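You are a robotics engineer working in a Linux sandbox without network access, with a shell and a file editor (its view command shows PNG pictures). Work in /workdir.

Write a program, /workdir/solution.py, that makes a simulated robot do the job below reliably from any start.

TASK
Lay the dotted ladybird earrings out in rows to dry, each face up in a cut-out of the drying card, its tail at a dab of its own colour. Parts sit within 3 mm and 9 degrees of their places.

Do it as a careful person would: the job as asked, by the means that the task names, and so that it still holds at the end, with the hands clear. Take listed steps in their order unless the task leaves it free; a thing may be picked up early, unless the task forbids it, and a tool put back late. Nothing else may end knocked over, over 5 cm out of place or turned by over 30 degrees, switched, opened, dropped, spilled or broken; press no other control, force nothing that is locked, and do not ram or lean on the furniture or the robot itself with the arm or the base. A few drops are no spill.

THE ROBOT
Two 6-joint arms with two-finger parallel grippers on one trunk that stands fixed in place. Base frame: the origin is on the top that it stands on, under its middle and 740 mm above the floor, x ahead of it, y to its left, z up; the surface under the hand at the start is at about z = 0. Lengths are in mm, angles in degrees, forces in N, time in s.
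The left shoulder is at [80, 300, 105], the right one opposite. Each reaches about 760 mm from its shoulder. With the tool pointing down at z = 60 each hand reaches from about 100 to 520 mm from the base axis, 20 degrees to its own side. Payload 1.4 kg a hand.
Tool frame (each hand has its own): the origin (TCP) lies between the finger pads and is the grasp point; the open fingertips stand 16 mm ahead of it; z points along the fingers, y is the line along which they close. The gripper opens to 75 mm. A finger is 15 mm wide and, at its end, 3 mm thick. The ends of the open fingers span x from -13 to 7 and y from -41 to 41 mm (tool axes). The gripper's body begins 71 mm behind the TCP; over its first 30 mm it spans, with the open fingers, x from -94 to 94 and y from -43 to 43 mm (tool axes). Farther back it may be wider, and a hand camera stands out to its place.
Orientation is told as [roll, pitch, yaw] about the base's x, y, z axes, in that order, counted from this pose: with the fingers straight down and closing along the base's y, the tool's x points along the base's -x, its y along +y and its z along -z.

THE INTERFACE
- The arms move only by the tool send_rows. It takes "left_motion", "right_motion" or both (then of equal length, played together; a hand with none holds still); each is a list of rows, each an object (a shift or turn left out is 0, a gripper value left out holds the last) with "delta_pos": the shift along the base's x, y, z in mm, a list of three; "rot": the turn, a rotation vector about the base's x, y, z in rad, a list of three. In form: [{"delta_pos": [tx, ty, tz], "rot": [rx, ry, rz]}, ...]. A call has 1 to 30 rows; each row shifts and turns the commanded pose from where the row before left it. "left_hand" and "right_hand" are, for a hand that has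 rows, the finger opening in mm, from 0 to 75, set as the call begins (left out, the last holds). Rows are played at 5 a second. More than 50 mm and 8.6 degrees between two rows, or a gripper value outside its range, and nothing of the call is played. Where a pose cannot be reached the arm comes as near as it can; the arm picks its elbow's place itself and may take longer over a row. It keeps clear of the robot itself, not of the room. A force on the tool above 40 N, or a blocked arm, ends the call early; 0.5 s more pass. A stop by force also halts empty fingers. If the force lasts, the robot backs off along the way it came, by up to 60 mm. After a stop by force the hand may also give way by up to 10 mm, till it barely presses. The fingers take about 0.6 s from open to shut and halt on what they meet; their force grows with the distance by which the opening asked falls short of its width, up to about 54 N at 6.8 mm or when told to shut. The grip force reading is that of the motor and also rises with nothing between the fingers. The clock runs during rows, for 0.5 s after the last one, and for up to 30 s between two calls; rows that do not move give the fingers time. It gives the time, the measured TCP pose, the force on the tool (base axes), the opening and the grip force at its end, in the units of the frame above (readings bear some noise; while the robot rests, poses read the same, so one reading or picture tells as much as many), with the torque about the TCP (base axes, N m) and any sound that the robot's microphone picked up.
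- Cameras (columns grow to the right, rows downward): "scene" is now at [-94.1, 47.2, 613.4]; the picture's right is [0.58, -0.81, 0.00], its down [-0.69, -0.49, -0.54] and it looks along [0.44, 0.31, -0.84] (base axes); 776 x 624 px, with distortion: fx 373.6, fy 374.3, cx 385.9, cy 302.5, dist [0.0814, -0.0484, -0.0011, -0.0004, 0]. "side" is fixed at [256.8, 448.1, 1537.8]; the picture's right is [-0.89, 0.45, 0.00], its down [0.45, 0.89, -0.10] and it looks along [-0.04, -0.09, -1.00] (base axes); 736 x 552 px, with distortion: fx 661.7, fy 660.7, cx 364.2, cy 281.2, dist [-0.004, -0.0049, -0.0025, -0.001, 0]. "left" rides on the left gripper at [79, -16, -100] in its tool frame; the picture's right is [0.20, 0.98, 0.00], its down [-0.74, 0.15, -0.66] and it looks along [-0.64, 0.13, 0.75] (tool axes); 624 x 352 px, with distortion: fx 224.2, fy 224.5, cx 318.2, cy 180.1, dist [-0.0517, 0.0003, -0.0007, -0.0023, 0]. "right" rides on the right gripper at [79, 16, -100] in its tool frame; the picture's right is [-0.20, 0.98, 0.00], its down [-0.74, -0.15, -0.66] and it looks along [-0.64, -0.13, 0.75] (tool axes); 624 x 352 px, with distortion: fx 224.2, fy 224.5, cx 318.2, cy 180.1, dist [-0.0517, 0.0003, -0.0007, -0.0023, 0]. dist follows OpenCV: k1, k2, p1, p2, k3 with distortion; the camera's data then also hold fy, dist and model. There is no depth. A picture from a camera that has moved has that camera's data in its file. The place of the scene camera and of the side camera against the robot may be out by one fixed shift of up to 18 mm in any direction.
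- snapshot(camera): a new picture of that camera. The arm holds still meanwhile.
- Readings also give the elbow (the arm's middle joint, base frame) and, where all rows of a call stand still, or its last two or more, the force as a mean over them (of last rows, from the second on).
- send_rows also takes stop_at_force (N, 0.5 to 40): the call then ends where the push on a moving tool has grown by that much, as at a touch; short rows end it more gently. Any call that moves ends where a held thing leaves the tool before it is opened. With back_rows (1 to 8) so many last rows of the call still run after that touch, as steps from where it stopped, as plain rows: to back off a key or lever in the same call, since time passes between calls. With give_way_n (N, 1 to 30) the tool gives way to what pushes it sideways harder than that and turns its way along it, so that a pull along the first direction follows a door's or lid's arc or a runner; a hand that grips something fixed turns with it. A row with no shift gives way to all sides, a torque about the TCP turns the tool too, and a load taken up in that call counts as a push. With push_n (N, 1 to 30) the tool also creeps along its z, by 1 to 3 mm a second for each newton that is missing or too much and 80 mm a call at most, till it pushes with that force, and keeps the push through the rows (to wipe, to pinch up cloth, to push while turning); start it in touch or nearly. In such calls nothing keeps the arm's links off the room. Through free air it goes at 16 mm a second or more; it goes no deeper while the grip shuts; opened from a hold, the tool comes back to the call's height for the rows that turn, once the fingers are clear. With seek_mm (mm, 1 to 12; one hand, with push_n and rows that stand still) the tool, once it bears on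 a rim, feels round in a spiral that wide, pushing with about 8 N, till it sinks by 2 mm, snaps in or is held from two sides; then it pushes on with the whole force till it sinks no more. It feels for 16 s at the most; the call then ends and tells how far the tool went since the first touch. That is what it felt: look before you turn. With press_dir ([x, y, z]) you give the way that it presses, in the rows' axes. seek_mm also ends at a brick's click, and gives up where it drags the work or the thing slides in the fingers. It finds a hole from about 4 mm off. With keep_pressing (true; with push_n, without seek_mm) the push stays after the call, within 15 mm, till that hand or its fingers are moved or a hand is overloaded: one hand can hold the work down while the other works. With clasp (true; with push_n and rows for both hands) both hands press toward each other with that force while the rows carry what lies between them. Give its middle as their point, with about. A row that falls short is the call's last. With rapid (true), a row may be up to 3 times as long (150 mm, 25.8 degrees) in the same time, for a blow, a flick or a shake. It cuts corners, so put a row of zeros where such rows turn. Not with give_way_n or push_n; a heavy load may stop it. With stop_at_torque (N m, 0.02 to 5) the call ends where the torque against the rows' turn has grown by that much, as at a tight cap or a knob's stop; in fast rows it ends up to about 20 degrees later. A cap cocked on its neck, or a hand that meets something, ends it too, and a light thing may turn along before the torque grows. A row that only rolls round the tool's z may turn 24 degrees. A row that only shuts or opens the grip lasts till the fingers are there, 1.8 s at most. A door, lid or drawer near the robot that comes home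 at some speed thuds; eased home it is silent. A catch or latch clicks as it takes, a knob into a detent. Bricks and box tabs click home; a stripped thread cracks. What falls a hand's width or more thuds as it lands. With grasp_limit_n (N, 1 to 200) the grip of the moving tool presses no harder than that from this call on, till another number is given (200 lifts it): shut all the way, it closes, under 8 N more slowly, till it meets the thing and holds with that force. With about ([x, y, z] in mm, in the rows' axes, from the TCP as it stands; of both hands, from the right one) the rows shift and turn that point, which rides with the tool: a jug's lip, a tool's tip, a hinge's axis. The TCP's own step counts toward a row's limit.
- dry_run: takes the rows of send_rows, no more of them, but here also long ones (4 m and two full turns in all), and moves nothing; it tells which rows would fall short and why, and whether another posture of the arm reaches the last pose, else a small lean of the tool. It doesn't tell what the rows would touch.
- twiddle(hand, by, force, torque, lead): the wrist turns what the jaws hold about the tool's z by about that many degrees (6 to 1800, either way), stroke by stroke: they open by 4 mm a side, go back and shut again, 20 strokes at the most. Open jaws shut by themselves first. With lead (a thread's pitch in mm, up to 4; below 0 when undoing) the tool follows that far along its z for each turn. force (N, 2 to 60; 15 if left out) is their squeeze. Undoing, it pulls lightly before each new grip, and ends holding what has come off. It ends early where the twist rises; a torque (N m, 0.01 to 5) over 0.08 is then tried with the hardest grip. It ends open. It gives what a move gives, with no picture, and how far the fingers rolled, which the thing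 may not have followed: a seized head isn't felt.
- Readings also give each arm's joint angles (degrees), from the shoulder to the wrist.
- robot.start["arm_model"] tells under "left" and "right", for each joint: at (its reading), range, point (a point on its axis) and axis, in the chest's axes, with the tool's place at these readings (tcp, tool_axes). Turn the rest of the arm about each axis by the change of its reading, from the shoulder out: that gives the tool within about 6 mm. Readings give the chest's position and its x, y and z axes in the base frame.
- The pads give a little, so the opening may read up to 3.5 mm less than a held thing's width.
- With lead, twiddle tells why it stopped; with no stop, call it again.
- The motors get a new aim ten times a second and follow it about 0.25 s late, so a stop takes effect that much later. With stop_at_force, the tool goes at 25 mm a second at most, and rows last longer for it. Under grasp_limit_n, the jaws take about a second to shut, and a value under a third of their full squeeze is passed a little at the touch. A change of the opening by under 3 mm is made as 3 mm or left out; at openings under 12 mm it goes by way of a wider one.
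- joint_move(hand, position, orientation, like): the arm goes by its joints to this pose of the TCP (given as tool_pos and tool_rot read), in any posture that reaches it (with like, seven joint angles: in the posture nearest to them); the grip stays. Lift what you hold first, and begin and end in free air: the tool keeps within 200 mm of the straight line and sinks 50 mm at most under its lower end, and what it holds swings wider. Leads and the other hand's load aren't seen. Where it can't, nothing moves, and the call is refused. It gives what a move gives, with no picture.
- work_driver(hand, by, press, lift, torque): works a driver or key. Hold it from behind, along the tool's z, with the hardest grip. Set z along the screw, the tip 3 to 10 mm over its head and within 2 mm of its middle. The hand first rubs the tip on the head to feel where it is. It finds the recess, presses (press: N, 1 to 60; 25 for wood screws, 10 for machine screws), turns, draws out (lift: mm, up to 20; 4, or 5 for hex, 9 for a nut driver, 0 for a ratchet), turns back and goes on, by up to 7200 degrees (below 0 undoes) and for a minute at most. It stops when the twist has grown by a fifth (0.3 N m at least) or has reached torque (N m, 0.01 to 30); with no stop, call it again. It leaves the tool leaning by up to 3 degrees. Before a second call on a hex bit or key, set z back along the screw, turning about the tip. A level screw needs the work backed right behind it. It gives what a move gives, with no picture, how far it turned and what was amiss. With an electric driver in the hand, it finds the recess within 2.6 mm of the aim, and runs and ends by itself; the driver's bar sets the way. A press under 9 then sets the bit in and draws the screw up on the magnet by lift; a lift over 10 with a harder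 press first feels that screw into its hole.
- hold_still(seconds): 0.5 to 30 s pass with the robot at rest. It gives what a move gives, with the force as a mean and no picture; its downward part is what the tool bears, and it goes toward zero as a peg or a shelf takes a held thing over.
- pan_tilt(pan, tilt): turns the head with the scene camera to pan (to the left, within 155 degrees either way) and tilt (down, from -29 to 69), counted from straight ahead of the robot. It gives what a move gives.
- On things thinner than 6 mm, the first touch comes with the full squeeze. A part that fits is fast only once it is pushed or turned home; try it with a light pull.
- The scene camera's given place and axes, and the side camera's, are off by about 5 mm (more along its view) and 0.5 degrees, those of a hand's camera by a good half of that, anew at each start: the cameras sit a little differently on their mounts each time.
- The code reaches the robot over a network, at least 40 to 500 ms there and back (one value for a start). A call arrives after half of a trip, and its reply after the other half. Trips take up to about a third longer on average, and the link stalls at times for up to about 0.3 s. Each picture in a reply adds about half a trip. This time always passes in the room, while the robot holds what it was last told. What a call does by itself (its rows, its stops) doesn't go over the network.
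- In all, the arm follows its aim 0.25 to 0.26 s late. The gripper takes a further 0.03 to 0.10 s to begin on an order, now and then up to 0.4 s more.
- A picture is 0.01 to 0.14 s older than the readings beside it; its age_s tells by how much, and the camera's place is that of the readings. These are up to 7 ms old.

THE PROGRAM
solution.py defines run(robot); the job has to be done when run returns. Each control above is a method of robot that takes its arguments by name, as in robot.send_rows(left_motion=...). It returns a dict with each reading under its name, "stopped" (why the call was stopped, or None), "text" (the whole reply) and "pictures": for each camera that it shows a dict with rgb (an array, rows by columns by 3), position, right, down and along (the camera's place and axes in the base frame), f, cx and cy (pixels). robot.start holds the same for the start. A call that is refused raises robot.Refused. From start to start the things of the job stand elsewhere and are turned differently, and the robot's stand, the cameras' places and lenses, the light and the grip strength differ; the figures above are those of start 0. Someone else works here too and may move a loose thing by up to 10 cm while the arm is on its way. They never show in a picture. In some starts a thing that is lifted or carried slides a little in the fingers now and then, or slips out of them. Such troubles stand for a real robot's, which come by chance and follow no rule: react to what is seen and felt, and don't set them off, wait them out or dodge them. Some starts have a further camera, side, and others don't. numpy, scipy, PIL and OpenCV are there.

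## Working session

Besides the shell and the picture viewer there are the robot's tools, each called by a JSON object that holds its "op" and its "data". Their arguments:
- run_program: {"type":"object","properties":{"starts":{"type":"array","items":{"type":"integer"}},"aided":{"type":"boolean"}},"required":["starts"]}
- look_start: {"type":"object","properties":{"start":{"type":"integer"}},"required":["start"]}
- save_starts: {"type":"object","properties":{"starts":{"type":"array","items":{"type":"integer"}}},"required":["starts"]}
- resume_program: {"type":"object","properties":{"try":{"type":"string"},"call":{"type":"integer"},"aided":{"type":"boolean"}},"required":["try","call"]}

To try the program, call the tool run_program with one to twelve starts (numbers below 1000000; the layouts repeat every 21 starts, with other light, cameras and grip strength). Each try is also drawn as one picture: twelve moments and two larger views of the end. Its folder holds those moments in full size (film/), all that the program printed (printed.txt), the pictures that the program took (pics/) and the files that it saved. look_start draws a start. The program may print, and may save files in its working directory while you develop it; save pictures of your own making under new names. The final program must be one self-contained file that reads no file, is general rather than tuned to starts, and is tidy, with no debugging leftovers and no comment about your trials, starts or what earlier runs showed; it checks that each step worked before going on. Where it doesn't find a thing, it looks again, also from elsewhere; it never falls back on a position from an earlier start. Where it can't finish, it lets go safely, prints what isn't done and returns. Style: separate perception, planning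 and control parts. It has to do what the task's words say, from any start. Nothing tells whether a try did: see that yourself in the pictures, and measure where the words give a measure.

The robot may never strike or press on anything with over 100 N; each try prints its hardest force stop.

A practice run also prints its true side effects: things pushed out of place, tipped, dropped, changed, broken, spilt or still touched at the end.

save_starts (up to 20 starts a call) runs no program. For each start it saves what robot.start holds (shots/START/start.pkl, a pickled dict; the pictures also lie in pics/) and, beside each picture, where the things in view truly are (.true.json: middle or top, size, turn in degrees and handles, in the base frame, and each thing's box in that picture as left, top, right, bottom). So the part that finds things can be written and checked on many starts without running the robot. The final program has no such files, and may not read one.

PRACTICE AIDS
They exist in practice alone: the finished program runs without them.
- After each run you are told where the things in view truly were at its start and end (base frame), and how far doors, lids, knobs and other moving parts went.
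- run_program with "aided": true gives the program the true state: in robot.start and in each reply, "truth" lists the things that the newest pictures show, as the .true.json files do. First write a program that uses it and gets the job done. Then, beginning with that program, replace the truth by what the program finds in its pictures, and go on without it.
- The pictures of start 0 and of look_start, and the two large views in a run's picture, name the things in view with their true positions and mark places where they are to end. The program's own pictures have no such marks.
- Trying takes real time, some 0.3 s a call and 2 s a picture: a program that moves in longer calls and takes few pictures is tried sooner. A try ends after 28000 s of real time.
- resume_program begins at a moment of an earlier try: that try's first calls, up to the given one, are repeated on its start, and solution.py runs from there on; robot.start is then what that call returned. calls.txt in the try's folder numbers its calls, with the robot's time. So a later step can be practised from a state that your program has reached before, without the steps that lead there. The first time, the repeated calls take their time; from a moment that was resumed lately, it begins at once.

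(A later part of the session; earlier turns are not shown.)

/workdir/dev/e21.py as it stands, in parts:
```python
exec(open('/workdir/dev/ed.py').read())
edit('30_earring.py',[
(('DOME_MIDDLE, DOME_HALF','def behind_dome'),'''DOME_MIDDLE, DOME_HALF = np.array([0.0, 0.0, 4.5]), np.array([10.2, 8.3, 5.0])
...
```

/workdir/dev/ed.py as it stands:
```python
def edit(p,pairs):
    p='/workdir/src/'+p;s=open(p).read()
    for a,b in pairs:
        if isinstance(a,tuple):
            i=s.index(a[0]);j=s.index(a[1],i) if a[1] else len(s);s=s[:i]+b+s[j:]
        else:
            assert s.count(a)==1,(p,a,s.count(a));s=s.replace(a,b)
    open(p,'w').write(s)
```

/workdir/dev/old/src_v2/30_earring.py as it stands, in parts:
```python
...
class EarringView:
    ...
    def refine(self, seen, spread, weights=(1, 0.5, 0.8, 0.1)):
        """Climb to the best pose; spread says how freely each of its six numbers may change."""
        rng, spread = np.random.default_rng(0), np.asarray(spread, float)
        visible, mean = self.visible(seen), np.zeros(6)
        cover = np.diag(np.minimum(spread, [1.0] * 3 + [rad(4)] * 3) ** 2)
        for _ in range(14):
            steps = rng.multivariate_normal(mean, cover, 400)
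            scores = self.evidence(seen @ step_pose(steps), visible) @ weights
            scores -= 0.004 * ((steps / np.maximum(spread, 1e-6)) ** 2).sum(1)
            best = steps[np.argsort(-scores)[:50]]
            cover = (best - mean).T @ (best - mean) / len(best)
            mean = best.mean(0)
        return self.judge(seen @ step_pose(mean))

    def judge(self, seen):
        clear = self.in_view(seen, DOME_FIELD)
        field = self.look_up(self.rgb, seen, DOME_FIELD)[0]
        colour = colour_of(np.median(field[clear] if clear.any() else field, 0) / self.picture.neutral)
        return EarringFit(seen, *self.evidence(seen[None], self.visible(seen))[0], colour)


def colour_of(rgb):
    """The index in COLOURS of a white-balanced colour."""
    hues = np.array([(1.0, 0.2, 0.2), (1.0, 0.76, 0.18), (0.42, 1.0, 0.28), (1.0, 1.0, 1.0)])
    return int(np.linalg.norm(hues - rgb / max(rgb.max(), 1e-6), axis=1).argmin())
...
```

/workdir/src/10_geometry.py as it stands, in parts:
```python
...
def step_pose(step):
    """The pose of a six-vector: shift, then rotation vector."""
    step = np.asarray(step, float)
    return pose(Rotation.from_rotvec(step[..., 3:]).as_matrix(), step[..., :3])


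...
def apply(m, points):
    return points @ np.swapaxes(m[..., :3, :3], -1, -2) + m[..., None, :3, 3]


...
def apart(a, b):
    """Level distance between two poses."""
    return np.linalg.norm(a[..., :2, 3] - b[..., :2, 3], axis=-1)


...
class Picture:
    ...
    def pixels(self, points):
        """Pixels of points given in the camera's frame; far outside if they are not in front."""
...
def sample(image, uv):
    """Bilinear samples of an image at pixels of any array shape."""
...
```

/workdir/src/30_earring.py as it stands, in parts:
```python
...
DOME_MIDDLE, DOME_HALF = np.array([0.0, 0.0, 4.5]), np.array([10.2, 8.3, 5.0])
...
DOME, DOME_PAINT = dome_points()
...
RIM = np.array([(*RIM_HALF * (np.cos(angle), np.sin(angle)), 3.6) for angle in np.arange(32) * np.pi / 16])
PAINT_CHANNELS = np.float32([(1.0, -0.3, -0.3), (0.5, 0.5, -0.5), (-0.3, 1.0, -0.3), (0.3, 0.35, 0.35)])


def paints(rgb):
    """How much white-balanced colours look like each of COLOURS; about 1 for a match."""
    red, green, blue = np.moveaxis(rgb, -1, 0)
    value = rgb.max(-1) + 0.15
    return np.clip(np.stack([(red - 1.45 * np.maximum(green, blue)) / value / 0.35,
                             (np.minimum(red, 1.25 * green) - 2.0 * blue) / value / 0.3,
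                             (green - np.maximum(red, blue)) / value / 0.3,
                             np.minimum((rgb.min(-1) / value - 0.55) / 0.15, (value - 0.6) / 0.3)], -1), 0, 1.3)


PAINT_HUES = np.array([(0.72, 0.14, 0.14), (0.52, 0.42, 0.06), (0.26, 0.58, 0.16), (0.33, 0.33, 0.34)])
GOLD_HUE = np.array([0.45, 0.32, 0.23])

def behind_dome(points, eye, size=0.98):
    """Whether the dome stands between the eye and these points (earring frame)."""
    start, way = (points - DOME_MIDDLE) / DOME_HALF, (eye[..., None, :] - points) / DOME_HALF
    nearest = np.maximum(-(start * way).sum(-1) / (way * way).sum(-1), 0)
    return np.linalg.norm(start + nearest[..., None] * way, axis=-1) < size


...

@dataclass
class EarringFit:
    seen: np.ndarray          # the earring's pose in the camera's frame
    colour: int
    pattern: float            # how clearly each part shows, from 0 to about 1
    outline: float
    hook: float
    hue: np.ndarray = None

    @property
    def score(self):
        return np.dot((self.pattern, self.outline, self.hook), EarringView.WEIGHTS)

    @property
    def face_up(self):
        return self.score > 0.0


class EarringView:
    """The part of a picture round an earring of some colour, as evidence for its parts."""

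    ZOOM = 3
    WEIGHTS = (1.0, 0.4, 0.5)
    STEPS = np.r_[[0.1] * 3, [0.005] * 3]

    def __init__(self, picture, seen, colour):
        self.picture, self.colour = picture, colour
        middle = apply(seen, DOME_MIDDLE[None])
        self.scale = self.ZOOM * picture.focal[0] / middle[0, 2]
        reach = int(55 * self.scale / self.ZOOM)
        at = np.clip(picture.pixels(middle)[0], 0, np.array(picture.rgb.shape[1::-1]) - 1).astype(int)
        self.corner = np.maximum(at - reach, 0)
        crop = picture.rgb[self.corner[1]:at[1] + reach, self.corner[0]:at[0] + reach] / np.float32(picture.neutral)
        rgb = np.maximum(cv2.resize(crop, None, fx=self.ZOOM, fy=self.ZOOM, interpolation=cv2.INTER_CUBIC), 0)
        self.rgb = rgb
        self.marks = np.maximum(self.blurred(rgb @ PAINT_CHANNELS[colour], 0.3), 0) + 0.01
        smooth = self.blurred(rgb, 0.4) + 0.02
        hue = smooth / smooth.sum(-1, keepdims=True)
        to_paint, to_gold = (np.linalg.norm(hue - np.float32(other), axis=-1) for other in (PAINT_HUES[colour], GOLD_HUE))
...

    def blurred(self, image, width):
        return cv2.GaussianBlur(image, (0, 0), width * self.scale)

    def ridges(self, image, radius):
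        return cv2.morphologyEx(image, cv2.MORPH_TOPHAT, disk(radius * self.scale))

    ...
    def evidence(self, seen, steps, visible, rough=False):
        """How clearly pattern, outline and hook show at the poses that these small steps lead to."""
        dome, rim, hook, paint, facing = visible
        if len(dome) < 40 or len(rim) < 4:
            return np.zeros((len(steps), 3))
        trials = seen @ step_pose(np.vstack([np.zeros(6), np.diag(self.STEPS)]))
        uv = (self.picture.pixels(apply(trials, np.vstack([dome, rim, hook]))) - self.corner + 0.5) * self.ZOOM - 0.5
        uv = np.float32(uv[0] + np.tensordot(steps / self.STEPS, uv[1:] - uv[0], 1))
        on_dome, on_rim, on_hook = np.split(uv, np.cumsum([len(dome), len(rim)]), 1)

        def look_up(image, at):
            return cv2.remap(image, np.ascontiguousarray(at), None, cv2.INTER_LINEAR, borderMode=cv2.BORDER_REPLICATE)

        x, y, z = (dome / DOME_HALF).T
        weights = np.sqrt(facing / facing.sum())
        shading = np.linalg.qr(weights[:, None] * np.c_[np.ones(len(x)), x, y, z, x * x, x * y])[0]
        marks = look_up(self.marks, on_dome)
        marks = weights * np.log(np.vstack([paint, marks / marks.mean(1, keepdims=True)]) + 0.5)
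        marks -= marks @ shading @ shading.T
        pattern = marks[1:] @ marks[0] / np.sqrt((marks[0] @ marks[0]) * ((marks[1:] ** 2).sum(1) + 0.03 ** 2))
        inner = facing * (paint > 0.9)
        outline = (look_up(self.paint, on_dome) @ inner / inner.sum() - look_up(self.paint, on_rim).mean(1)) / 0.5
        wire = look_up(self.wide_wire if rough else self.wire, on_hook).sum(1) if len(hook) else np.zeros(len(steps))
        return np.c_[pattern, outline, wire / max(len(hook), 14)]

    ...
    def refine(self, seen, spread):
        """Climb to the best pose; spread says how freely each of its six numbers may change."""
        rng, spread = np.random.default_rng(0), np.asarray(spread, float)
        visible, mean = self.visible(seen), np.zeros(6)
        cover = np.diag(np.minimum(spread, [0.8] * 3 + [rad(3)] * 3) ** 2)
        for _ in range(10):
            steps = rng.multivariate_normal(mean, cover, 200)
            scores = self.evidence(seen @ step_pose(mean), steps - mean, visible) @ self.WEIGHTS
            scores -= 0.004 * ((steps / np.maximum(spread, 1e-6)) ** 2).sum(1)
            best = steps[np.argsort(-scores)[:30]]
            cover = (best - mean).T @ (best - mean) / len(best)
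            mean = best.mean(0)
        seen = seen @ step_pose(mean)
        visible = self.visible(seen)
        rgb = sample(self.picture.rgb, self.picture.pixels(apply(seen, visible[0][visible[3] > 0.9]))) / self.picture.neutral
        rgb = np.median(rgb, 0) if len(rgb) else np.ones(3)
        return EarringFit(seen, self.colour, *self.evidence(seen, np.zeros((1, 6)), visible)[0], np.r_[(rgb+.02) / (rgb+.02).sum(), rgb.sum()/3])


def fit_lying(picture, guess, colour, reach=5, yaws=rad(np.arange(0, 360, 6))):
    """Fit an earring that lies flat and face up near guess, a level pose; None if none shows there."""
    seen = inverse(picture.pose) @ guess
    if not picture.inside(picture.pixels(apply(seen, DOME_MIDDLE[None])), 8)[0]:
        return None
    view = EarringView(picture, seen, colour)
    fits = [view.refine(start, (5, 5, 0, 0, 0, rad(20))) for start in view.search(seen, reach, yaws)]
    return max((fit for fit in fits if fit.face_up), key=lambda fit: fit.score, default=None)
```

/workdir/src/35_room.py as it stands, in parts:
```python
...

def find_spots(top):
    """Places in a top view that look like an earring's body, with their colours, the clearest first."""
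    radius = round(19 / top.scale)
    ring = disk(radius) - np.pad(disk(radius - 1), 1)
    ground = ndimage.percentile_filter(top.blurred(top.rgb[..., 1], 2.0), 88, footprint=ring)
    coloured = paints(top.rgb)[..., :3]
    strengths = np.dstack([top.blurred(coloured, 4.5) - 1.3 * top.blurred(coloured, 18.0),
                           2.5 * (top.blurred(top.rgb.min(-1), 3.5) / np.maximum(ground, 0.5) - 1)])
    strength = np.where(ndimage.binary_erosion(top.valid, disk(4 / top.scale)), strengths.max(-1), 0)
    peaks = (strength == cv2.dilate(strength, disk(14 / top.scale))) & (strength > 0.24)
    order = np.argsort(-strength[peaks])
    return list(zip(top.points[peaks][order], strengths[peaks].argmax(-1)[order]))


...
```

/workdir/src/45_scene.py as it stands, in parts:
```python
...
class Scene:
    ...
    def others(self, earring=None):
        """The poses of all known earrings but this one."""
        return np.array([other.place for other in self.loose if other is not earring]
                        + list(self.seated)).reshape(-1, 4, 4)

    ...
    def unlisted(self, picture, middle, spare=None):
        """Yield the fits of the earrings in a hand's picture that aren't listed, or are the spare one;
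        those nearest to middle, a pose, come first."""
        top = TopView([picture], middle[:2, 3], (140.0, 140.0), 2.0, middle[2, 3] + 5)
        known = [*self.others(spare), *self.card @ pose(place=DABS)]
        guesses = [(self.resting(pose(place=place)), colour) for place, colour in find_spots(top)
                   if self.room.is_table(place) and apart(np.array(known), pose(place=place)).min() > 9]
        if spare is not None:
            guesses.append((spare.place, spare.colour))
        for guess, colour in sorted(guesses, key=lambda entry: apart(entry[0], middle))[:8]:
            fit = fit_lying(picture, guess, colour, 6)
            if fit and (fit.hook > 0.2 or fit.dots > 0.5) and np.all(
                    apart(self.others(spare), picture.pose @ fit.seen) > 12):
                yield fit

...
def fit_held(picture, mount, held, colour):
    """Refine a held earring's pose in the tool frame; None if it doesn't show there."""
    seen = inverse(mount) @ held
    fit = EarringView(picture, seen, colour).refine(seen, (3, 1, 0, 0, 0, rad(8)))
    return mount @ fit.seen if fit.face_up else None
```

View /workdir/dev/a.png

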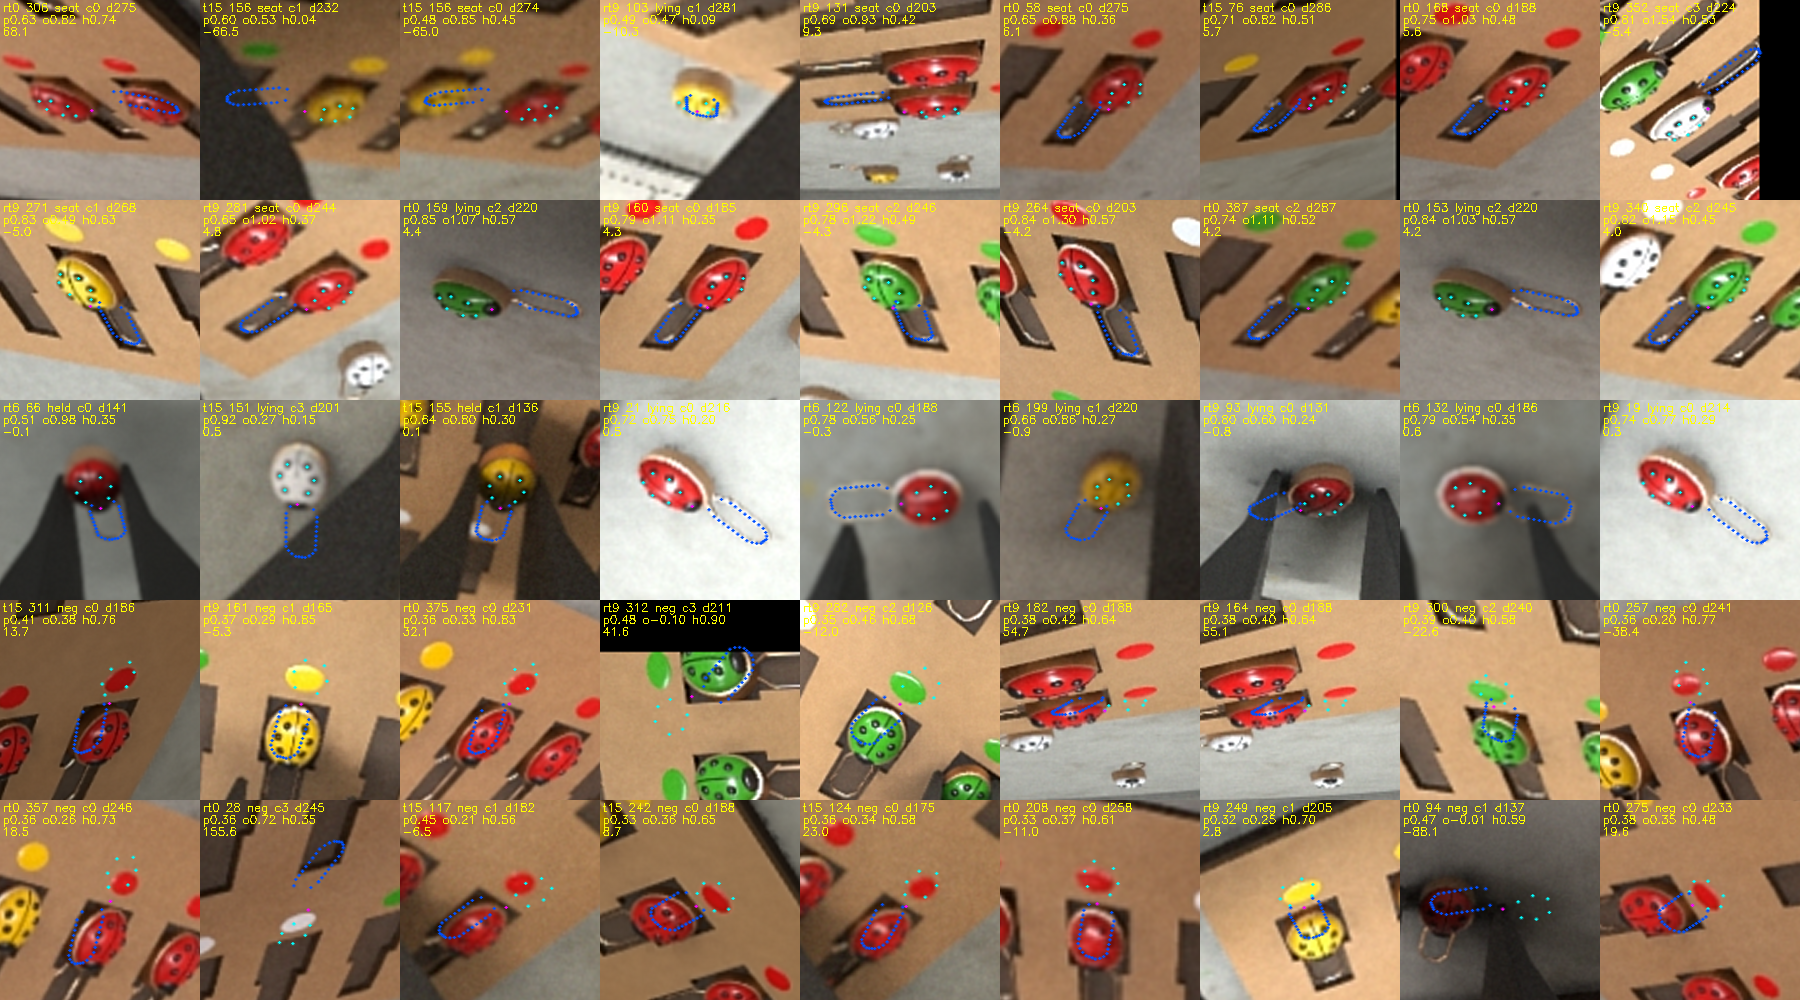

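```bash
cd /workdir; cat > dev/e22.py <<'EOF'
exec(open('/workdir/dev/ed.py').read())
s=open('/workdir/src/30_earring.py').read()
i=s.index('def paints(rgb)');j=s.index('PAINT_HUES =');paints=s[i:j]
edit('30_earring.py',[
(('PAINT_CHANNELS =','def behind_dome'),'''PAINT_CHANNELS = np.float32([(1.0, -0.3, -0.3), (0.5, 0.5, -0.5), (-0.3, 1.0, -0.3), (0.3, 0.35, 0.35)])
PAINT_HUES = np.float32([(0.67, 0.17, 0.16), (0.5, 0.4, 0.1), (0.27, 0.53, 0.2), (0.33, 0.33, 0.34)])
GOLD_HUE = np.float32([0.45, 0.32, 0.23])


def hue_of(rgb):
    return (rgb + 0.02) / (rgb + 0.02).sum(-1, keepdims=True)


'''),
(('@dataclass\nclass EarringFit','    def blurred('),'''@dataclass
class EarringFit:
    seen: np.ndarray          # the earring's pose in the camera's frame
    colour: int               # the colour that its paint comes nearest to
    pattern: float            # how well dots, seam and head match, up to 1
    score: float              # the same with what outline and hook add

    def shows(self, colour):
        """Whether this is an earring of that colour, seen from its face."""
        return self.colour == colour and self.pattern > 0.45 and self.score > 0.92


class EarringView:
    """The part of a picture round an earring of some colour, as evidence for its parts."""

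    ZOOM = 3
    WEIGHTS = (1.0, 0.4, 0.5)
    STEPS = np.r_[[0.1] * 3, [0.005] * 3]

    def __init__(self, picture, seen, colour):
        self.picture = picture
        middle = apply(seen, DOME_MIDDLE[None])
        self.scale = self.ZOOM * picture.focal[0] / middle[0, 2]
        reach = int(55 * self.scale / self.ZOOM)
        at = np.clip(picture.pixels(middle)[0], 0, np.array(picture.rgb.shape[1::-1]) - 1).astype(int)
        self.corner = np.maximum(at - reach, 0)
        crop = picture.rgb[self.corner[1]:at[1] + reach, self.corner[0]:at[0] + reach] / np.float32(picture.neutral)
        rgb = np.maximum(cv2.resize(crop, None, fx=self.ZOOM, fy=self.ZOOM, interpolation=cv2.INTER_CUBIC), 0)
        self.marks = np.maximum(self.blurred(rgb @ PAINT_CHANNELS[colour], 0.3), 0) + 0.01
        hue = hue_of(self.blurred(rgb, 0.4))
        to_paint, to_gold = (np.linalg.norm(hue - other, axis=-1) for other in (PAINT_HUES[colour], GOLD_HUE))
        self.paint = 2 * to_gold / (to_paint + to_gold)
        light = np.log(self.blurred(rgb, 0.25) + 0.12)
        wire = np.tanh(np.maximum(self.ridges(light[..., 0] - light[..., 2], 1.5) / 0.2,
                                  self.ridges(light[..., 0], 1.2) / 0.4))
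        self.wire, self.wide_wire = 1.3 * self.blurred(wire, 0.4), 1.9 * self.blurred(wire, 0.9)

'''),
('''        outline = (look_up(self.paint, on_dome) @ inner / inner.sum() - look_up(self.paint, on_rim).mean(1)) / 0.5''','''        outline = look_up(self.paint, on_dome) @ inner / inner.sum() - look_up(self.paint, on_rim).mean(1)'''),
(('''        seen = seen @ step_pose(mean)
''','def fit_lying'),'''        return self.judge(seen @ step_pose(mean))

    def judge(self, seen):
        visible = self.visible(seen)
        evidence = self.evidence(seen, np.zeros((1, 6)), visible)[0]
        points = visible[0] if len(visible[0]) else DOME
        rgb = np.median(sample(self.picture.rgb, self.picture.pixels(apply(seen, points))), 0)
        colour = np.linalg.norm(hue_of(rgb / self.picture.neutral) - PAINT_HUES, axis=1).argmin()
        return EarringFit(seen, int(colour), evidence[0], evidence @ self.WEIGHTS)


'''),
('if fit.face_up), key','if fit.shows(colour)), key'),
])
edit('35_room.py',[('def find_spots(top):','''def paints(rgb):
    """How much white-balanced colours look red, yellow and green; about 1 for a match."""
    red, green, blue = np.moveaxis(rgb, -1, 0)
    excess = np.stack([(red - 1.45 * np.maximum(green, blue)) / 0.35, (np.minimum(red, 1.25 * green) - 2 * blue) / 0.3,
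                       (green - np.maximum(red, blue)) / 0.3], -1)
    return np.clip(excess / (rgb.max(-1, keepdims=True) + 0.15), 0, 1.3)


def find_spots(top):'''),('paints(top.rgb)[..., :3]','paints(top.rgb)')])
edit('45_scene.py',[('''            if fit and (fit.hook > 0.2 or fit.dots > 0.5) and np.all(
                    apart(self.others(spare), picture.pose @ fit.seen) > 12):''','''            if fit and np.all(apart(self.others(spare), picture.pose @ fit.seen) > 12):'''),('if fit.face_up else None','if fit.shows(colour) else None')])
EOF
python3 dev/e22.py; sed -i 's/(x\[.f.\].pattern,x\[.f.\].outline,x\[.f.\].hook,x\[.f.\].score)/(x["f"].pattern,x["f"].score,x["f"].colour==x["colour"])/; /^for c in range(4)/d' dev/s2.py; sed -i 's/return "fit d%.2f.*/return "fit p%.2f s%.2f c%d" % (x.pattern, x.score, x.colour)/' dev/trace.py; python3 dev/s2.py 1
```

```text
None: {'held': 0, 'lying': 2, 'seat': 2, 'neg': 301}
held 0 309 bad 0 yaw sd 0.91 [0.51 0.62 0.72 0.79] [1.07 1.19 1.33 1.57] [0. 1. 1. 1.] t 0.09
lying 0 264 bad 0 yaw sd 0.85 [0.65 0.75 0.83 0.89] [1.21 1.28 1.39 1.58] [1. 1. 1. 1.] t 0.22
lying 180 222 bad 0 yaw sd 1.19 [0.66 0.72 0.79 0.88] [1.1  1.18 1.29 1.51] [1. 1. 1. 1.] t 0.19
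lying 230 72 bad 0 yaw sd 1.50 [0.61 0.64 0.75 0.85] [0.93 0.93 1.1  1.39] [1. 1. 1. 1.] t 0.17
seat 0 63 bad 0 yaw sd 1.26 [0.74 0.77 0.82 0.87] [1.31 1.35 1.51 1.61] [1. 1. 1. 1.] t 0.22
seat 180 58 bad 1 yaw sd 1.71 [0.71 0.74 0.79 0.86] [1.34 1.35 1.41 1.56] [1. 1. 1. 1.] t 0.21
seat 230 59 bad 2 yaw sd 2.25 [0.5  0.57 0.66 0.81] [1.03 1.03 1.17 1.43] [1. 1. 1. 1.] t 0.17
held diffs 239 [0.09 0.06 1.22] [ 0.51  0.28 16.12]
```

```bash
cd /workdir; f() { cut -c1-$3 runs/017_start$1/trace.txt | grep -v "settle\|find_earring -> True\|look_round\|survey\|is_seated -> True\|held change\|empty_hands" | awk '/ card \(/{if(c++>2)next} {sub(/^ *[0-9]+ /,"");sub(/ *[0-9]+s /," ");print}' | sed -n "$2"; }; f 0 1,400p 230 | grep -v " seat left\| ! \|pick left" | head -110
```

```text
p  3   card (263 358 10 0°) dabs rr??ggwwggwwrryy walls [837.5 822.5] loose 15 w340,625 w350,670 w322,90 g355,15 g98,610 y30,618 g232,650 r275,115 r250,165 r40,142 r180,120 w390,128 y408,515 y275,575 y228,770
p  3  calibrate left
p 14   cal [1.56 0.37 0.48 0.38 0.67 0.67 0.59 1.92 1.08 1.17] [ 0.08  0.15  0.22  1.05 -0.07 -0.16 -1.85  0.1  -0.04 -0.14 -0.04 -0.17  0.63 -0.27  0.02  0.56  0.09  0.35 -0.2  -0.97  0.29 -1.34  0.58 -0.6   0.16 -1.3
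p 17    card (263 358 10 0°) dabs rryyggwwggwwrryy walls [837.5 822.5] loose 15 w340,625 w350,670 w322,90 g355,15 g98,610 y30,618 g232,650 r275,115 r250,165 r40,142 r180,120 w390,128 y408,515 y275,575 y228,770
p 17  lay_out 0
p 17   inspect red(40 142 0 0°) h0
p 18   transfer -> T[left g(180,-26,0) cost 4.4 slot 0 spot False] 0.0s
p 25   inspect red(180 120 0 0°) h0
p 26   transfer -> T[left g(0,0,10) cost 0.5 slot 12 spot False] 0.0s
p 38   inspect red(250 165 0 0°) h0
p 39   transfer -> T[left g(0,0,-10) cost 1.2 slot 1 spot False] 0.0s
p 47    put_down left red(246 164 0 -32°) h1 (120 460 0 96°)
p 50    card (263 359 10 0°) dabs rryyggwwggwwrryy walls [837.5 822.5] loose 13 w340,625 w350,670 w322,90 g355,15 g98,610 y30,618 g232,650 r275,115 r119,459 w390,128 y408,515 y275,575 y228,770
p 50   inspect red(119 459 0 96°) h1
p 51   transfer -> T[left g(0,0,10) cost 1.0 slot 13 spot False] 0.0s
p 61   inspect red(275 115 0 0°) h0
p 62   transfer -> T[left g(0,13,-10) cost 2.6 slot 1 spot False] 0.0s
p 67   inspect red(272 112 0 -163°) h1
p 68   transfer -> T[left g(0,13,-10) cost 2.6 slot 1 spot False] 0.0s
p 74    put_down left red(272 112 0 -163°) h2 (260 120 0 -48°)
p 77   inspect red(259 121 0 -48°) h2
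p 78   transfer -> T[left g(0,0,-10) cost 1.3 slot 1 spot False] 0.0s
p 88    put_down left red(258 121 0 -47°) h3 (120 460 0 -24°)
p 91   inspect red(120 459 0 -24°) h3
p 92   transfer -> T[left g(0,0,-10) cost 1.1 slot 1 spot False] 0.0s
p100    put_down left red(119 460 0 -24°) h4 (120 460 0 24°)
p103   inspect red(120 463 0 24°) h4
p104   transfer -> T[left g(0,0,-10) cost 1.1 slot 1 spot False] 0.0s
p112    put_down left red(119 462 0 24°) h5 (120 460 0 96°)
p115   inspect red(120 458 0 96°) h5
p116   transfer -> T[left g(0,0,-10) cost 1.1 slot 1 spot False] 0.0s
p123  lay_out 1
p123   inspect yellow(30 618 0 0°) h0
p124   transfer -> T[left g(0,0,0) cost 0.4 slot 15 spot False] 0.1s
p134   inspect yellow(275 575 0 0°) h0
p135   transfer -> T[left g(180,0,0) cost 6.0 slot None spot (120 500 0 144°)] 0.2s
p138   put_down left yellow(272 575 0 -157°) h1 (120 500 0 144°)
p138   inspect yellow(119 499 0 144°) h1
p139   transfer -> T[left g(0,0,10) cost 0.5 slot 14 spot False] 0.1s
p146   inspect yellow(408 515 0 0°) h0
p147   transfer -> T[left g(0,-13,10) cost 14.7 slot None spot (120 460 0 168°)] 0.3s
p150   put_down left yellow(408 512 0 102°) h1 (120 460 0 168°)
p150   inspect yellow(119 460 0 168°) h1
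p151   transfer -> T[left g(0,0,-10) cost 1.0 slot 3 spot False] 0.0s
p156   inspect yellow(121 460 0 168°) h2
p157   transfer -> T[left g(0,0,-10) cost 1.0 slot 3 spot False] 0.0s
p173   inspect yellow(228 770 0 0°) h0
p174   transfer -> None 0.1s
p177   transfer -> None 0.1s
p180   transfer -> None 0.1s
p183   transfer -> None 0.1s
p186   transfer -> None 0.1s
p189   transfer -> None 0.1s
p192   transfer -> None 0.1s
p195   transfer -> None 0.1s
p198   transfer -> None 0.1s
p201   transfer -> None 0.1s
p204   search 1
p228   search 1
p252  lay_out 2
p252   inspect green(136 302 0 84°) h0
p253   transfer -> T[left g(0,-26,29) cost 17.2 slot 8 spot False] 0.0s
p262   inspect green(98 610 0 0°) h0
p263   transfer -> T[left g(180,-13,10) cost 2.0 slot 9 spot False] 0.0s
p270    put_down left green(95 608 0 -112°) h1 (120 460 0 -96°)
p273   inspect green(119 460 0 -96°) h1
p274   transfer -> T[left g(180,-13,10) cost 1.7 slot 9 spot False] 0.0s
p280    put_down left green(120 459 0 -96°) h2 (120 460 0 -96°)
p283   inspect green(120 459 0 -96°) h2
p284   transfer -> T[left g(180,-13,10) cost 1.7 slot 9 spot False] 0.0s
p290    put_down left green(120 459 0 -96°) h3 (120 460 0 0°)
p293   inspect green(121 460 0 0°) h3
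p294   transfer -> T[left g(0,0,0) cost 0.1 slot 9 spot False] 0.0s
p303   inspect green(232 650 0 0°) h0
p304   transfer -> T[left g(0,0,-10) cost 1.9 slot 5 spot False] 0.0s
p310    put_down left green(231 649 0 -14°) h1 (240 640 0 72°)
p313   inspect green(239 638 0 72°) h1
p314   transfer -> T[left g(0,0,-10) cost 1.8 slot 5 spot False] 0.0s
p322    put_down left green(240 636 0 72°) h2 (260 140 0 -144°)
p325   inspect green(262 141 0 -144°) h2
p326   transfer -> T[left g(0,0,-10) cost 1.2 slot 4 spot False] 0.0s
p331   inspect green(263 141 0 -143°) h3
p332   transfer -> T[left g(0,0,-10) cost 1.1 slot 4 spot False] 0.0s
p337   inspect green(355 15 0 0°) h0
p338   transfer -> T[left g(0,0,-10) cost 2.1 slot 4 spot False] 0.0s
p345    put_down left green(350 15 0 -36°) h1 (120 460 0 24°)
p348   inspect green(119 459 0 24°) h1
p349   transfer -> T[left g(0,0,-10) cost 1.0 slot 4 spot False] 0.0s
p356   inspect green(263 141 0 -144°) h4
p357   transfer -> T[left g(0,0,-10) cost 1.2 slot 5 spot False] 0.0s
p362   inspect green(263 141 0 -144°) h5
p363   transfer -> T[left g(0,0,-10) cost 1.2 slot 5 spot False] 0.0s
p368   inspect green(263 141 0 -143°) h6
p369   transfer -> T[left g(0,0,-10) cost 1.2 slot 5 spot False] 0.0s
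p374   inspect green(263 141 0 -143°) h7
p375   transfer -> T[left g(0,0,-10) cost 1.2 slot 5 spot False] 0.0s
p380   inspect green(263 141 0 -144°) h8
p381   transfer -> T[left g(0,0,-10) cost 1.2 slot 5 spot False] 0.0s
p386   inspect green(263 142 0 -143°) h9
p387   transfer -> T[left g(0,0,-10) cost 1.2 slot 5 spot False] 0.0s
p392   search 2
p416   search 2
p423  Traceback (most recent call last):
  File "solution.py", line 2072, in run
    try: _run(Proxy(robot))
         ~~~~^^^^^^^^^^^^^^
  File "solution.py", line 1973, in run
    job.work()
    ~~~~~~~~^^
  File "solution.py", line 1955, in work
```

```bash
cd /workdir; ls runs | tr '\n' ' '; cat dev/p1.py; cat dev/r2.py; f() { cut -c1-$3 runs/017_start$1/trace.txt | grep -v "settle\|find_earring -> True\|look_round\|survey\|is_seated -> True\|held change\|empty_hands" | awk '/ card \(/{if(c++>1)next} {sub(/^ *[0-9]+ /,"");sub(/ *[0-9]+s /," ");print}' | sed -n "$2"; }; f 9 1,400p 230 | grep -v " seat left\| ! \|pick left" | awk '!s[substr($0,6,45)]++' | head -70
```

```text
003_start15 004_start15 005_start15 006_start15 007_start15 008_start15 009_start15 010_start15 011_start15 012_start15 013_start0 013_start1 013_start12 013_start14 013_start15 013_start17 013_start18 013_start19 013_start20 013_start6 013_start7 013_start9 014_start10 015_start15 016_start15 017_start0 017_start15 017_start6 017_start9 exec(open('/workdir/dev/r2.py').read().split("if __name__")[0])
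def gname(g):
    i=np.abs(GRASPS-g).sum((1,2)).argmin();return ((0,180)[i//7%2],(0,13,-13,26,-26,39,-39)[i//14],(0,10,-10,20,-20,29,-29)[i%7])
for run in sys.argv[1:]:
    job,P,T,ok=offline_job(run);sc=job.scene;pl=job.planner
    E,W=true_earrings(sc,T);sc.loose=E;sc.votes=np.eye(4)[[0,0,1,1,2,2,3,3,2,2,3,3,0,0,1,1]]
    a=min(job.arms,key=lambda arm:np.linalg.norm(arm.kinematics.base-sc.card[:3,3]));a.parked=False;a.read=a.command=HOME
    t0=time.time();V=pl.card_views(a,11);print(run,a.hand,'views',len(V),pl.risk(a,a.model.solve(V),75),'home',pl.risk(a,HOME[None]),'%.1f'%(time.time()-t0));a.calibrated=True
    for c in range(4):
      n=0
      while job.candidates(c) and n<12:
        n+=1;e=min(job.candidates(c),key=pl.urgency);t0=time.time();t=pl.transfer(e);t1=time.time()
        if t is None: print('  NONE',e.place[:2,3]);sc.loose.remove(e);continue
        for b in job.arms:
            if b is t.arm and b.parked:b.read=b.command=HOME
            b.parked=b is not t.arm
        a=t.arm;a.calibrated=True;r=[]
        dest=sc.card@SEATS[t.slot] if t.slot is not None else t.spot
        for g in (e.place,dest):
            q=a.model.solve(raised(g@t.grasp,HOVER));path=pl.route(a,q,OPEN);r.append(None if path is None else (len(path),round(float(pl.risk(a,path).max()),1),int(a.kinematics.tool(path)[:,2,3].max())));a.read=a.command=q
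        print('  ',c,e.place[:2,3].round(),round(deg(yaw_of(e.place))),a.hand,gname(t.grasp),'%.1f'%t.cost,t.slot,None if t.spot is None else t.spot[:2,3],r,'%.1f %.1f'%(t1-t0,time.time()-t1))
        if t.slot is None:e.place=t.spot;e.handled+=1
        else:sc.loose.remove(e);sc.filled[t.slot]=True
exec(open('/workdir/dev/load.py').read())
class FakeRobot:
    def __init__(s,st): s.start=st
def offline_job(run):
    L=log_of(run);st=[l for l in L if l[0]=='start'][0][1];job=Job(FakeRobot(st))
    first=job.scene_picture(st['pictures']['scene']);P=[];T={}
    for e in st['truth']:T[(e['name'],tuple(e['centre']))]=e
    for l in L:
        if l[0]=='scene' and l[1]!='shape':
            for a,q in zip(job.arms,l[4]):a.read=a.command=q
            P.append(job.scene_picture(l[2]))
        if l[0] in('scene','hand'):
            for e in l[3]:T[(e['name'],tuple(e['centre']))]=e
    for a in job.arms:a.read=a.command=PARK;a.parked=True
    ok=job.scene.find_card(P);job.scene.survey(P,[first])
    return job,P,list(T.values()),ok
def draw_room(sc):
    top=sc.room.top;im=(top.rgb*128*top.valid[...,None]).clip(0,255).astype(np.uint8);im[sc.room.taken]=im[sc.room.taken]*(1,.6,.6)
    im[sc.unseen]=im[sc.unseen]//2+(0,0,60)
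    for e in sc.loose:r,cc=top.cells(e.place[:3,3]);cv2.circle(im,(int(cc),int(r)),9,[(255,0,0),(255,255,0),(0,255,0),(255,255,255)][e.colour],1)
    for p in apply(sc.card,DABS):r,cc=top.cells(p);cv2.circle(im,(int(cc),int(r)),1,(0,255,255),1)
    return im.transpose(1,0,2)[::-1,::-1]
def true_earrings(sc,T):
    tc=[t for t in T if 'card' in t['name']][0];W=sc.card@inverse(flat_pose(*tc['centre'][:2],rad(tc['yaw']+90),CARD_TOP))
    return [Earring(W@flat_pose(*t['centre'][:2],rad(t['yaw']+90))@pose(place=(-11,0,0)),COLOURS.index(t['name'].split()[0]),True) for t in T if 'lady' in t['name']],W
if __name__=='__main__':
  ims=[]
  for run in sys.argv[1:]:
    t0=time.time();job,P,T,ok=offline_job(run+'/' if 0 else run);sc=job.scene;t1=time.time()
    E,W=true_earrings(sc,T)
    D=np.array([[apart(e.place,l.place) for l in sc.loose] for e in E])
    print(run,ok,len(E),'lift %.0f'%sc.head.numbers[6],'W',pose_step(W)[[0,1,5]]*[1,1,57],'dabs',''.join(map(str,sc.dabs)),'walls',sc.room.walls,'missed',[(e.place[:2,3].round().tolist(),e.colour) for e,d in zip(E,D) if d.min()>15],'err %.1f'%D.min(1)[D.min(1)<15].max(),'wrongcol',sum(sc.loose[d.argmin()].colour!=e.colour for e,d in zip(E,D) if d.min()<15),'false',[(l.place[:2,3].round().tolist(),l.colour) for l,d in zip(sc.loose,D.T) if d.min()>15],'%.1fs'%(t1-t0))
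    ims.append(draw_room(sc))
  save(grid(ims,2))
p  3   card (218 318 10 -2°) dabs rr??ggwwg????r?? walls [875.  787.5] loose 16 g448,-22 g175,632 g68,145 r325,98 r205,-28 y148,525 w285,510 r162,100 r75,5 y302,668 w262,668 y342,332 w220,72 w342,192 g48,512 y15,442
p  3  calibrate left
p 14   cal [0.37 0.87 0.55 0.33 0.72 0.54 1.14 0.57 1.66 0.57 1.13] [-0.    0.27  0.27  0.15 -0.81  0.13 -1.3  -0.3   0.26 -0.37  0.06 -0.05  0.78  0.04  0.06  0.34 -0.03  0.1   0.53 -0.33  0.13 -1.59  0.32 -0.5   2.21
p 17    card (218 318 10 -2°) dabs rryyggwwggwwrryy walls [875. 785.] loose 16 g448,-22 g175,632 g68,145 r325,98 r205,-28 y148,525 w285,510 r162,100 r75,5 y302,668 w262,668 y342,332 w220,72 w342,192 g48,512 y15,442
p 17  lay_out 0
p 17   inspect red(162 100 0 0°) h0
p 18   transfer -> T[left g(0,0,0) cost 0.2 slot 1 spot False] 0.1s
p 37   inspect red(75 5 0 0°) h0
p 38   transfer -> T[left g(0,26,29) cost 17.6 slot 12 spot False] 0.1s
p 39    REPLY dry_run left hand would fall short: row 1, 2, 3 (row 1: the arm would meet the robot's body; short by 9.0 mm and 1.0 degrees; another posture of the arm reaches the last pose)
p 42   inspect red(72 3 0 -15°) h1
p 43   transfer -> T[left g(0,26,20) cost 27.1 slot 13 spot False] 0.1s
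p 47   inspect red(72 3 0 -15°) h2
p 48   transfer -> T[left g(0,13,29) cost 32.1 slot 13 spot False] 0.0s
p 55   inspect red(325 98 0 0°) h0
p 56   transfer -> T[left g(0,0,-20) cost 4.9 slot 0 spot False] 0.0s
p 61   inspect red(321 97 0 -17°) h1
p 62   transfer -> T[left g(0,0,-20) cost 4.7 slot 0 spot False] 0.0s
p 67   inspect red(321 97 0 -17°) h2
p 68   transfer -> T[left g(0,0,-20) cost 5.0 slot 0 spot False] 0.0s
p 73   inspect red(320 96 0 -17°) h3
p 79   inspect red(205 -28 0 0°) h0
p 80   transfer -> T[left g(0,0,10) cost 9.2 slot 0 spot False] 0.0s
p 90   inspect red(320 96 0 -17°) h4
p 91   transfer -> T[left g(0,39,-20) cost 23.6 slot 12 spot False] 0.0s
p 96   inspect red(322 96 0 -17°) h5
p113  lay_out 1
p113   inspect yellow(15 442 0 0°) h0
p114   transfer -> T[left g(0,0,10) cost 2.2 slot 14 spot False] 0.1s
p120   inspect yellow(148 525 0 0°) h0
p128   inspect yellow(342 332 0 0°) h0
p129   transfer -> T[left g(0,0,-29) cost 7.9 slot None spot (160 100 0 -96°)] 0.3s
p134   inspect yellow(340 332 0 38°) h1
p135   transfer -> T[left g(0,-13,-29) cost 9.0 slot 2 spot False] 0.0s
p140   inspect yellow(340 332 0 39°) h2
p146   inspect yellow(340 331 0 39°) h3
p152   inspect yellow(302 668 0 0°) h0
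p153   transfer -> T[left g(0,0,0) cost 1.5 slot 3 spot False] 0.0s
p161   inspect yellow(340 331 0 39°) h4
p167   inspect yellow(340 332 0 39°) h5
p173   inspect yellow(340 331 0 39°) h6
p179   inspect yellow(339 331 0 39°) h7
p185   inspect yellow(339 330 0 39°) h8
p191   inspect yellow(339 332 0 39°) h9
p197   search 1
p247  lay_out 2
p247   inspect green(68 145 0 0°) h0
p248   transfer -> T[left g(180,-13,0) cost 1.1 slot 8 spot False] 0.1s
p255    put_down left green(65 144 0 147°) h1 (200 540 0 0°)
p258   inspect green(48 512 0 0°) h0
p259   transfer -> T[left g(0,0,0) cost 0.1 slot 8 spot False] 0.0s
p267   inspect green(201 537 0 -0°) h1
p268   transfer -> T[left g(0,0,0) cost 0.3 slot 5 spot False] 0.0s
p276   inspect green(175 632 0 0°) h0
p277   transfer -> T[left g(0,26,0) cost 5.5 slot 4 spot False] 0.2s
p287   inspect green(448 -22 0 0°) h0
p288   transfer -> T[left g(180,39,20) cost 14.9 slot None spot (160 100 0 -48°)] 0.3s
p291   put_down left green(445 -24 0 -11°) h1 (160 100 0 -48°)
p291   inspect green(164 98 0 -48°) h1
p292   transfer -> T[left g(0,0,0) cost 0.2 slot 9 spot False] 0.0s
p300  lay_out 3
p300   inspect white(220 72 0 0°) h0
p301   transfer -> T[left g(0,0,0) cost 0.3 slot 6 spot False] 0.1s
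p308   inspect white(342 192 0 0°) h0
p309   transfer -> T[left g(0,-13,29) cost 5.0 slot 10 spot False] 0.0s
p316   inspect white(285 510 0 0°) h0
p317   transfer -> T[left g(0,0,0) cost 0.4 slot 7 spot False] 0.0s
p324    put_down left white(284 510 0 51°) h1 (240 100 0 -48°)
p327   inspect white(240 101 0 -48°) h1
p328   transfer -> T[left g(0,0,0) cost 0.3 slot 7 spot False] 0.0s
```

```bash
cd /workdir; f() { cut -c1-$3 runs/017_start$1/trace.txt | grep -v "settle\|find_earring -> True\|survey\|is_seated -> True\|held change" | awk '/ card \(/{s=substr($0,18,30);if(s==l)next;l=s} /look_round$/{next} {sub(/^ *[0-9]+ /,"");sub(/ *[0-9]+s /," ");print}' | sed -n "$2"; }; f 6 1,400p 200 | grep -v " seat \(left\|right\)\|pick \(left\|right\)" | awk '!s[substr($0,6,45)]++' | head -90; grep "no safe view" -B1 runs/017_start9/trace.txt | head -2; grep -A12 "p273" runs/017_start15/trace.txt | cut -c1-200 | head -12
```

```text
p  3   card (251 15 10 102°) dabs rryyggwwggwwrryy walls [927.5 440. ] loose 16 g158,212 g262,305 g280,-195 g550,-292 y440,172 y332,262 r365,-182 y395,360 w452,332 y258,242 w350,-318 w362,
p  3  calibrate left
p 14   cal [0.73 0.85 0.79 0.73 0.55 0.28 0.18 0.87 0.71 0.44 0.47] [ 0.1   0.46 -0.81 -0.02 -0.33  0.58 -1.65  0.25  0.03 -0.15 -0.02  0.47 -0.93 -0.34 -0.05  0.04  0.05  0.09  0.71 -0.77
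p 17    card (251 15 10 102°) dabs rryyggwwggwwrryy walls [927.5 440. ] loose 16 g158,212 g262,305 g280,-195 g550,-292 y440,172 y332,262 r365,-182 y395,360 w452,332 y258,242 w350,-318 w362
p 17  lay_out 0
p 17   inspect red(228 -172 0 0°) h0
p 18   transfer -> T[left g(180,0,-20) cost 6.0 slot 0 spot False] 0.1s
p 19    find_earring -> False red(223 -171 0 169°) h0 2.3s
p 19   inspect red(223 -171 0 169°) h0
p 24    ! seat Setback('the earring has slid in the fingers')
p 24   empty_hands red(223 -171 0 169°) h1
p 27    put_down left red(223 -171 0 169°) h1 (160 100 0 72°)
p 30    card (309 -22 10 102°) dabs rryyggwwggwwrryy walls [927.5 440. ] loose 16 g158,212 g262,305 g280,-195 g550,-292 y440,172 y332,262 r365,-182 y395,360 w452,332 y258,242 w350,-318 w36
p 30   inspect red(160 101 0 72°) h1
p 31   transfer -> T[left g(180,0,0) cost 0.6 slot 0 spot False] 0.1s
p 45   inspect red(365 -182 0 0°) h0
p 48     card (309 -22 10 101°) dabs rryyggwwggwwrryy walls [927.5 440. ] loose 15 g158,212 g262,305 g280,-195 g550,-292 y440,172 y332,262 r365,-182 y395,360 w452,332 y258,242 w350,-318 w3
p 48    calibrate right
p 59     cal [1.44 1.12 1.31 1.24 0.93 1.83 0.85 1.54 2.31 1.44 0.88] [ 0.25 -0.66 -0.23  1.06 -0.1   0.35 -0.38  0.39 -0.12 -0.3  -0.26 -0.12 -0.39 -0.68  0.38 -0.72 -0.01  1.36  0.55 -1.
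p 62      card (309 -22 10 101°) dabs rryyggwwggwwrryy walls [927.5 440. ] loose 15 g158,212 g262,305 g280,-195 g550,-292 y440,172 y332,262 r365,-182 y395,360 w452,332 y258,242 w350,-318 w
p 63   transfer -> T[right g(0,0,-10) cost 1.8 slot 1 spot False] 0.0s
p 68   empty_hands red(363 -184 0 3°) h1
p 77     ! look_round Setback("the card isn't to be seen")
p 80    card (308 -21 10 101°) dabs rryyggwwggwwrryy walls [927.5 440. ] loose 15 g158,212 g262,305 g280,-195 g550,-292 y440,172 y332,262 r213,-4 y395,360 w452,332 y258,242 w350,-318 w362,
p 80   inspect red(182 -338 0 0°) h0
p 81   transfer -> T[right g(180,-26,-10) cost 17.0 slot None spot (200 -200 0 -24°)] 0.3s
p 84   put_down right red(178 -337 0 134°) h1 (200 -200 0 -24°)
p 84   inspect red(200 -200 0 -24°) h1
p 85    find_earring -> False red(200 -200 0 -24°) h1 0.8s
p 86   inspect red(242 -280 0 0°) h0
p 87    find_earring -> False red(242 -280 0 0°) h0 0.8s
p 88   inspect red(213 -4 10 101°) h1
p 89   search 0
p 92     card (310 -21 10 101°) dabs rryyggwwggwwrryy walls [927.5 440. ] loose 12 g158,212 g262,305 g280,-195 g550,-292 y440,172 y332,262 y395,360 w452,332 y258,242 w350,-318 w362,170 w46
p121   inspect red(240 -280 0 -95°) h0
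p122   transfer -> T[right g(0,0,0) cost 0.7 slot 12 spot False] 0.1s
p125    ! pick Setback("the earring isn't in the fingers")
p125   empty_hands red(239 -281 0 -96°) h1
p128    put_down right red(239 -281 0 -96°) h1 (240 -280 0 48°)
p131    card (310 -21 10 101°) dabs rryyggwwggwwrryy walls [927.5 440. ] loose 13 g158,212 g262,305 g280,-195 g550,-292 y440,172 y332,262 y395,360 w452,332 y258,242 w350,-318 w362,170 w465
p131   inspect red(239 -281 0 48°) h1
p195  lay_out 1
p195   inspect yellow(258 242 0 0°) h0
p199   transfer -> T[left g(180,0,0) cost 0.7 slot 2 spot False] 0.1s
p202   empty_hands yellow(254 243 0 -176°) h1
p205    put_down left yellow(254 243 0 -176°) h1 (260 240 0 168°)
p208    card (309 -22 10 101°) dabs rryyggwwggwwrryy walls [927.5 440. ] loose 12 g158,212 g262,305 g280,-195 g550,-292 y440,172 y332,262 y395,360 w452,332 y259,241 w350,-318 w362,170 w465
p208   inspect yellow(259 241 0 168°) h1
p220   inspect yellow(332 262 0 0°) h0
p221   transfer -> T[left g(0,0,0) cost 5.9 slot None spot (240 240 0 48°)] 0.3s
p224   put_down left yellow(331 262 0 -9°) h1 (240 240 0 48°)
p224   inspect yellow(239 240 0 48°) h1
p225   transfer -> T[left g(180,0,0) cost 0.8 slot 3 spot False] 0.1s
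p241   inspect yellow(395 360 0 0°) h0
p242   transfer -> T[left g(180,13,20) cost 13.5 slot None spot (260 240 0 -120°)] 0.4s
p245   put_down left yellow(392 359 0 103°) h1 (260 240 0 -120°)
p245   inspect yellow(258 239 0 -120°) h1
p246   transfer -> T[left g(180,0,-20) cost 5.9 slot 14 spot False] 0.0s
p248    ! pick Setback("the earring isn't between the fingers")
p248   empty_hands yellow(259 237 0 -120°) h2
p251   inspect yellow(259 237 0 -120°) h2
p254   empty_hands yellow(258 237 0 -120°) h3
p257   inspect yellow(258 237 0 -120°) h3
p260   empty_hands yellow(259 238 0 -120°) h4
p263   inspect yellow(440 172 0 0°) h0
p264   transfer -> T[left g(180,0,20) cost 13.0 slot None spot (280 160 0 -120°)] 0.3s
p267   put_down left yellow(436 171 0 55°) h1 (280 160 0 -120°)
p267   inspect yellow(278 159 0 -120°) h1
p270   empty_hands yellow(279 158 0 -120°) h2
p273   inspect yellow(279 158 0 -120°) h2
p276   empty_hands yellow(279 158 0 -120°) h3
p279   inspect yellow(279 158 0 -120°) h3
p282   empty_hands yellow(279 159 0 -120°) h4
p285   inspect yellow(259 238 0 -120°) h4
p288   empty_hands yellow(259 238 0 -120°) h5
p291   inspect yellow(259 238 0 -120°) h5
p294   empty_hands yellow(259 237 0 -120°) h6
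p297   inspect yellow(259 237 0 -120°) h6
p300   empty_hands yellow(259 237 0 -120°) h7
p303   inspect yellow(259 237 0 -120°) h7
p306   empty_hands yellow(259 238 0 -120°) h8
p309   inspect yellow(259 238 0 -120°) h8
p312   empty_hands yellow(259 238 0 -120°) h9
p315   inspect yellow(259 238 0 -120°) h9
p318   empty_hands yellow(259 238 0 -120°) h10
p321   inspect yellow(279 159 0 -120°) h4
p324   empty_hands yellow(279 158 0 -120°) h5
p327   inspect yellow(279 158 0 -120°) h5
p330   empty_hands yellow(279 159 0 -120°) h6
p333   inspect yellow(279 159 0 -120°) h6
1354 p367  2435s   inspect white(635 558 0 0°) h0
1354 p367  2435s    ! inspect Unreachable('there is no safe view of that place')
 929 p273  1495s     ! look_round Setback("the card isn't to be seen")
 931 p273  1501s   survey
 935 p273  1512s    look_round
 941 p276  1519s    card (268 -53 10 -0°) dabs rryyggwwggwwrryy walls [  inf 422.5] loose 6 w400,-340 g118,-81 w460,330 w382,202 w418,-218 w188,340
 941 p276  1519s   inspect green(118 -81 0 -96°) h9
 946 p277  1534s    find_earring -> True green(122 -95 0 -82°)c h9 0.3s
 946 p277  1534s   transfer -> T[right g(180,0,0) cost 1.0 slot 9 spot False] 0.0s
 946 p277  1534s   pick right green(122 -95 0 -82°)c h9 (0 0 16 -0°)
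 949 p278  1540s    find_earring -> True green(122 -94 0 -81°)c h9 0.4s
 951 p278  1542s    settle 0 [-0.03 -0.46  1.28 -0.1  -0.06 -0.29] [-0.03 -0.46  1.28 -0.1  -0.06 -0.29]
 957 p280  1549s   seat right green(122 -94 0 -81°) h10 9
 960 p281  1554s    held change None
```

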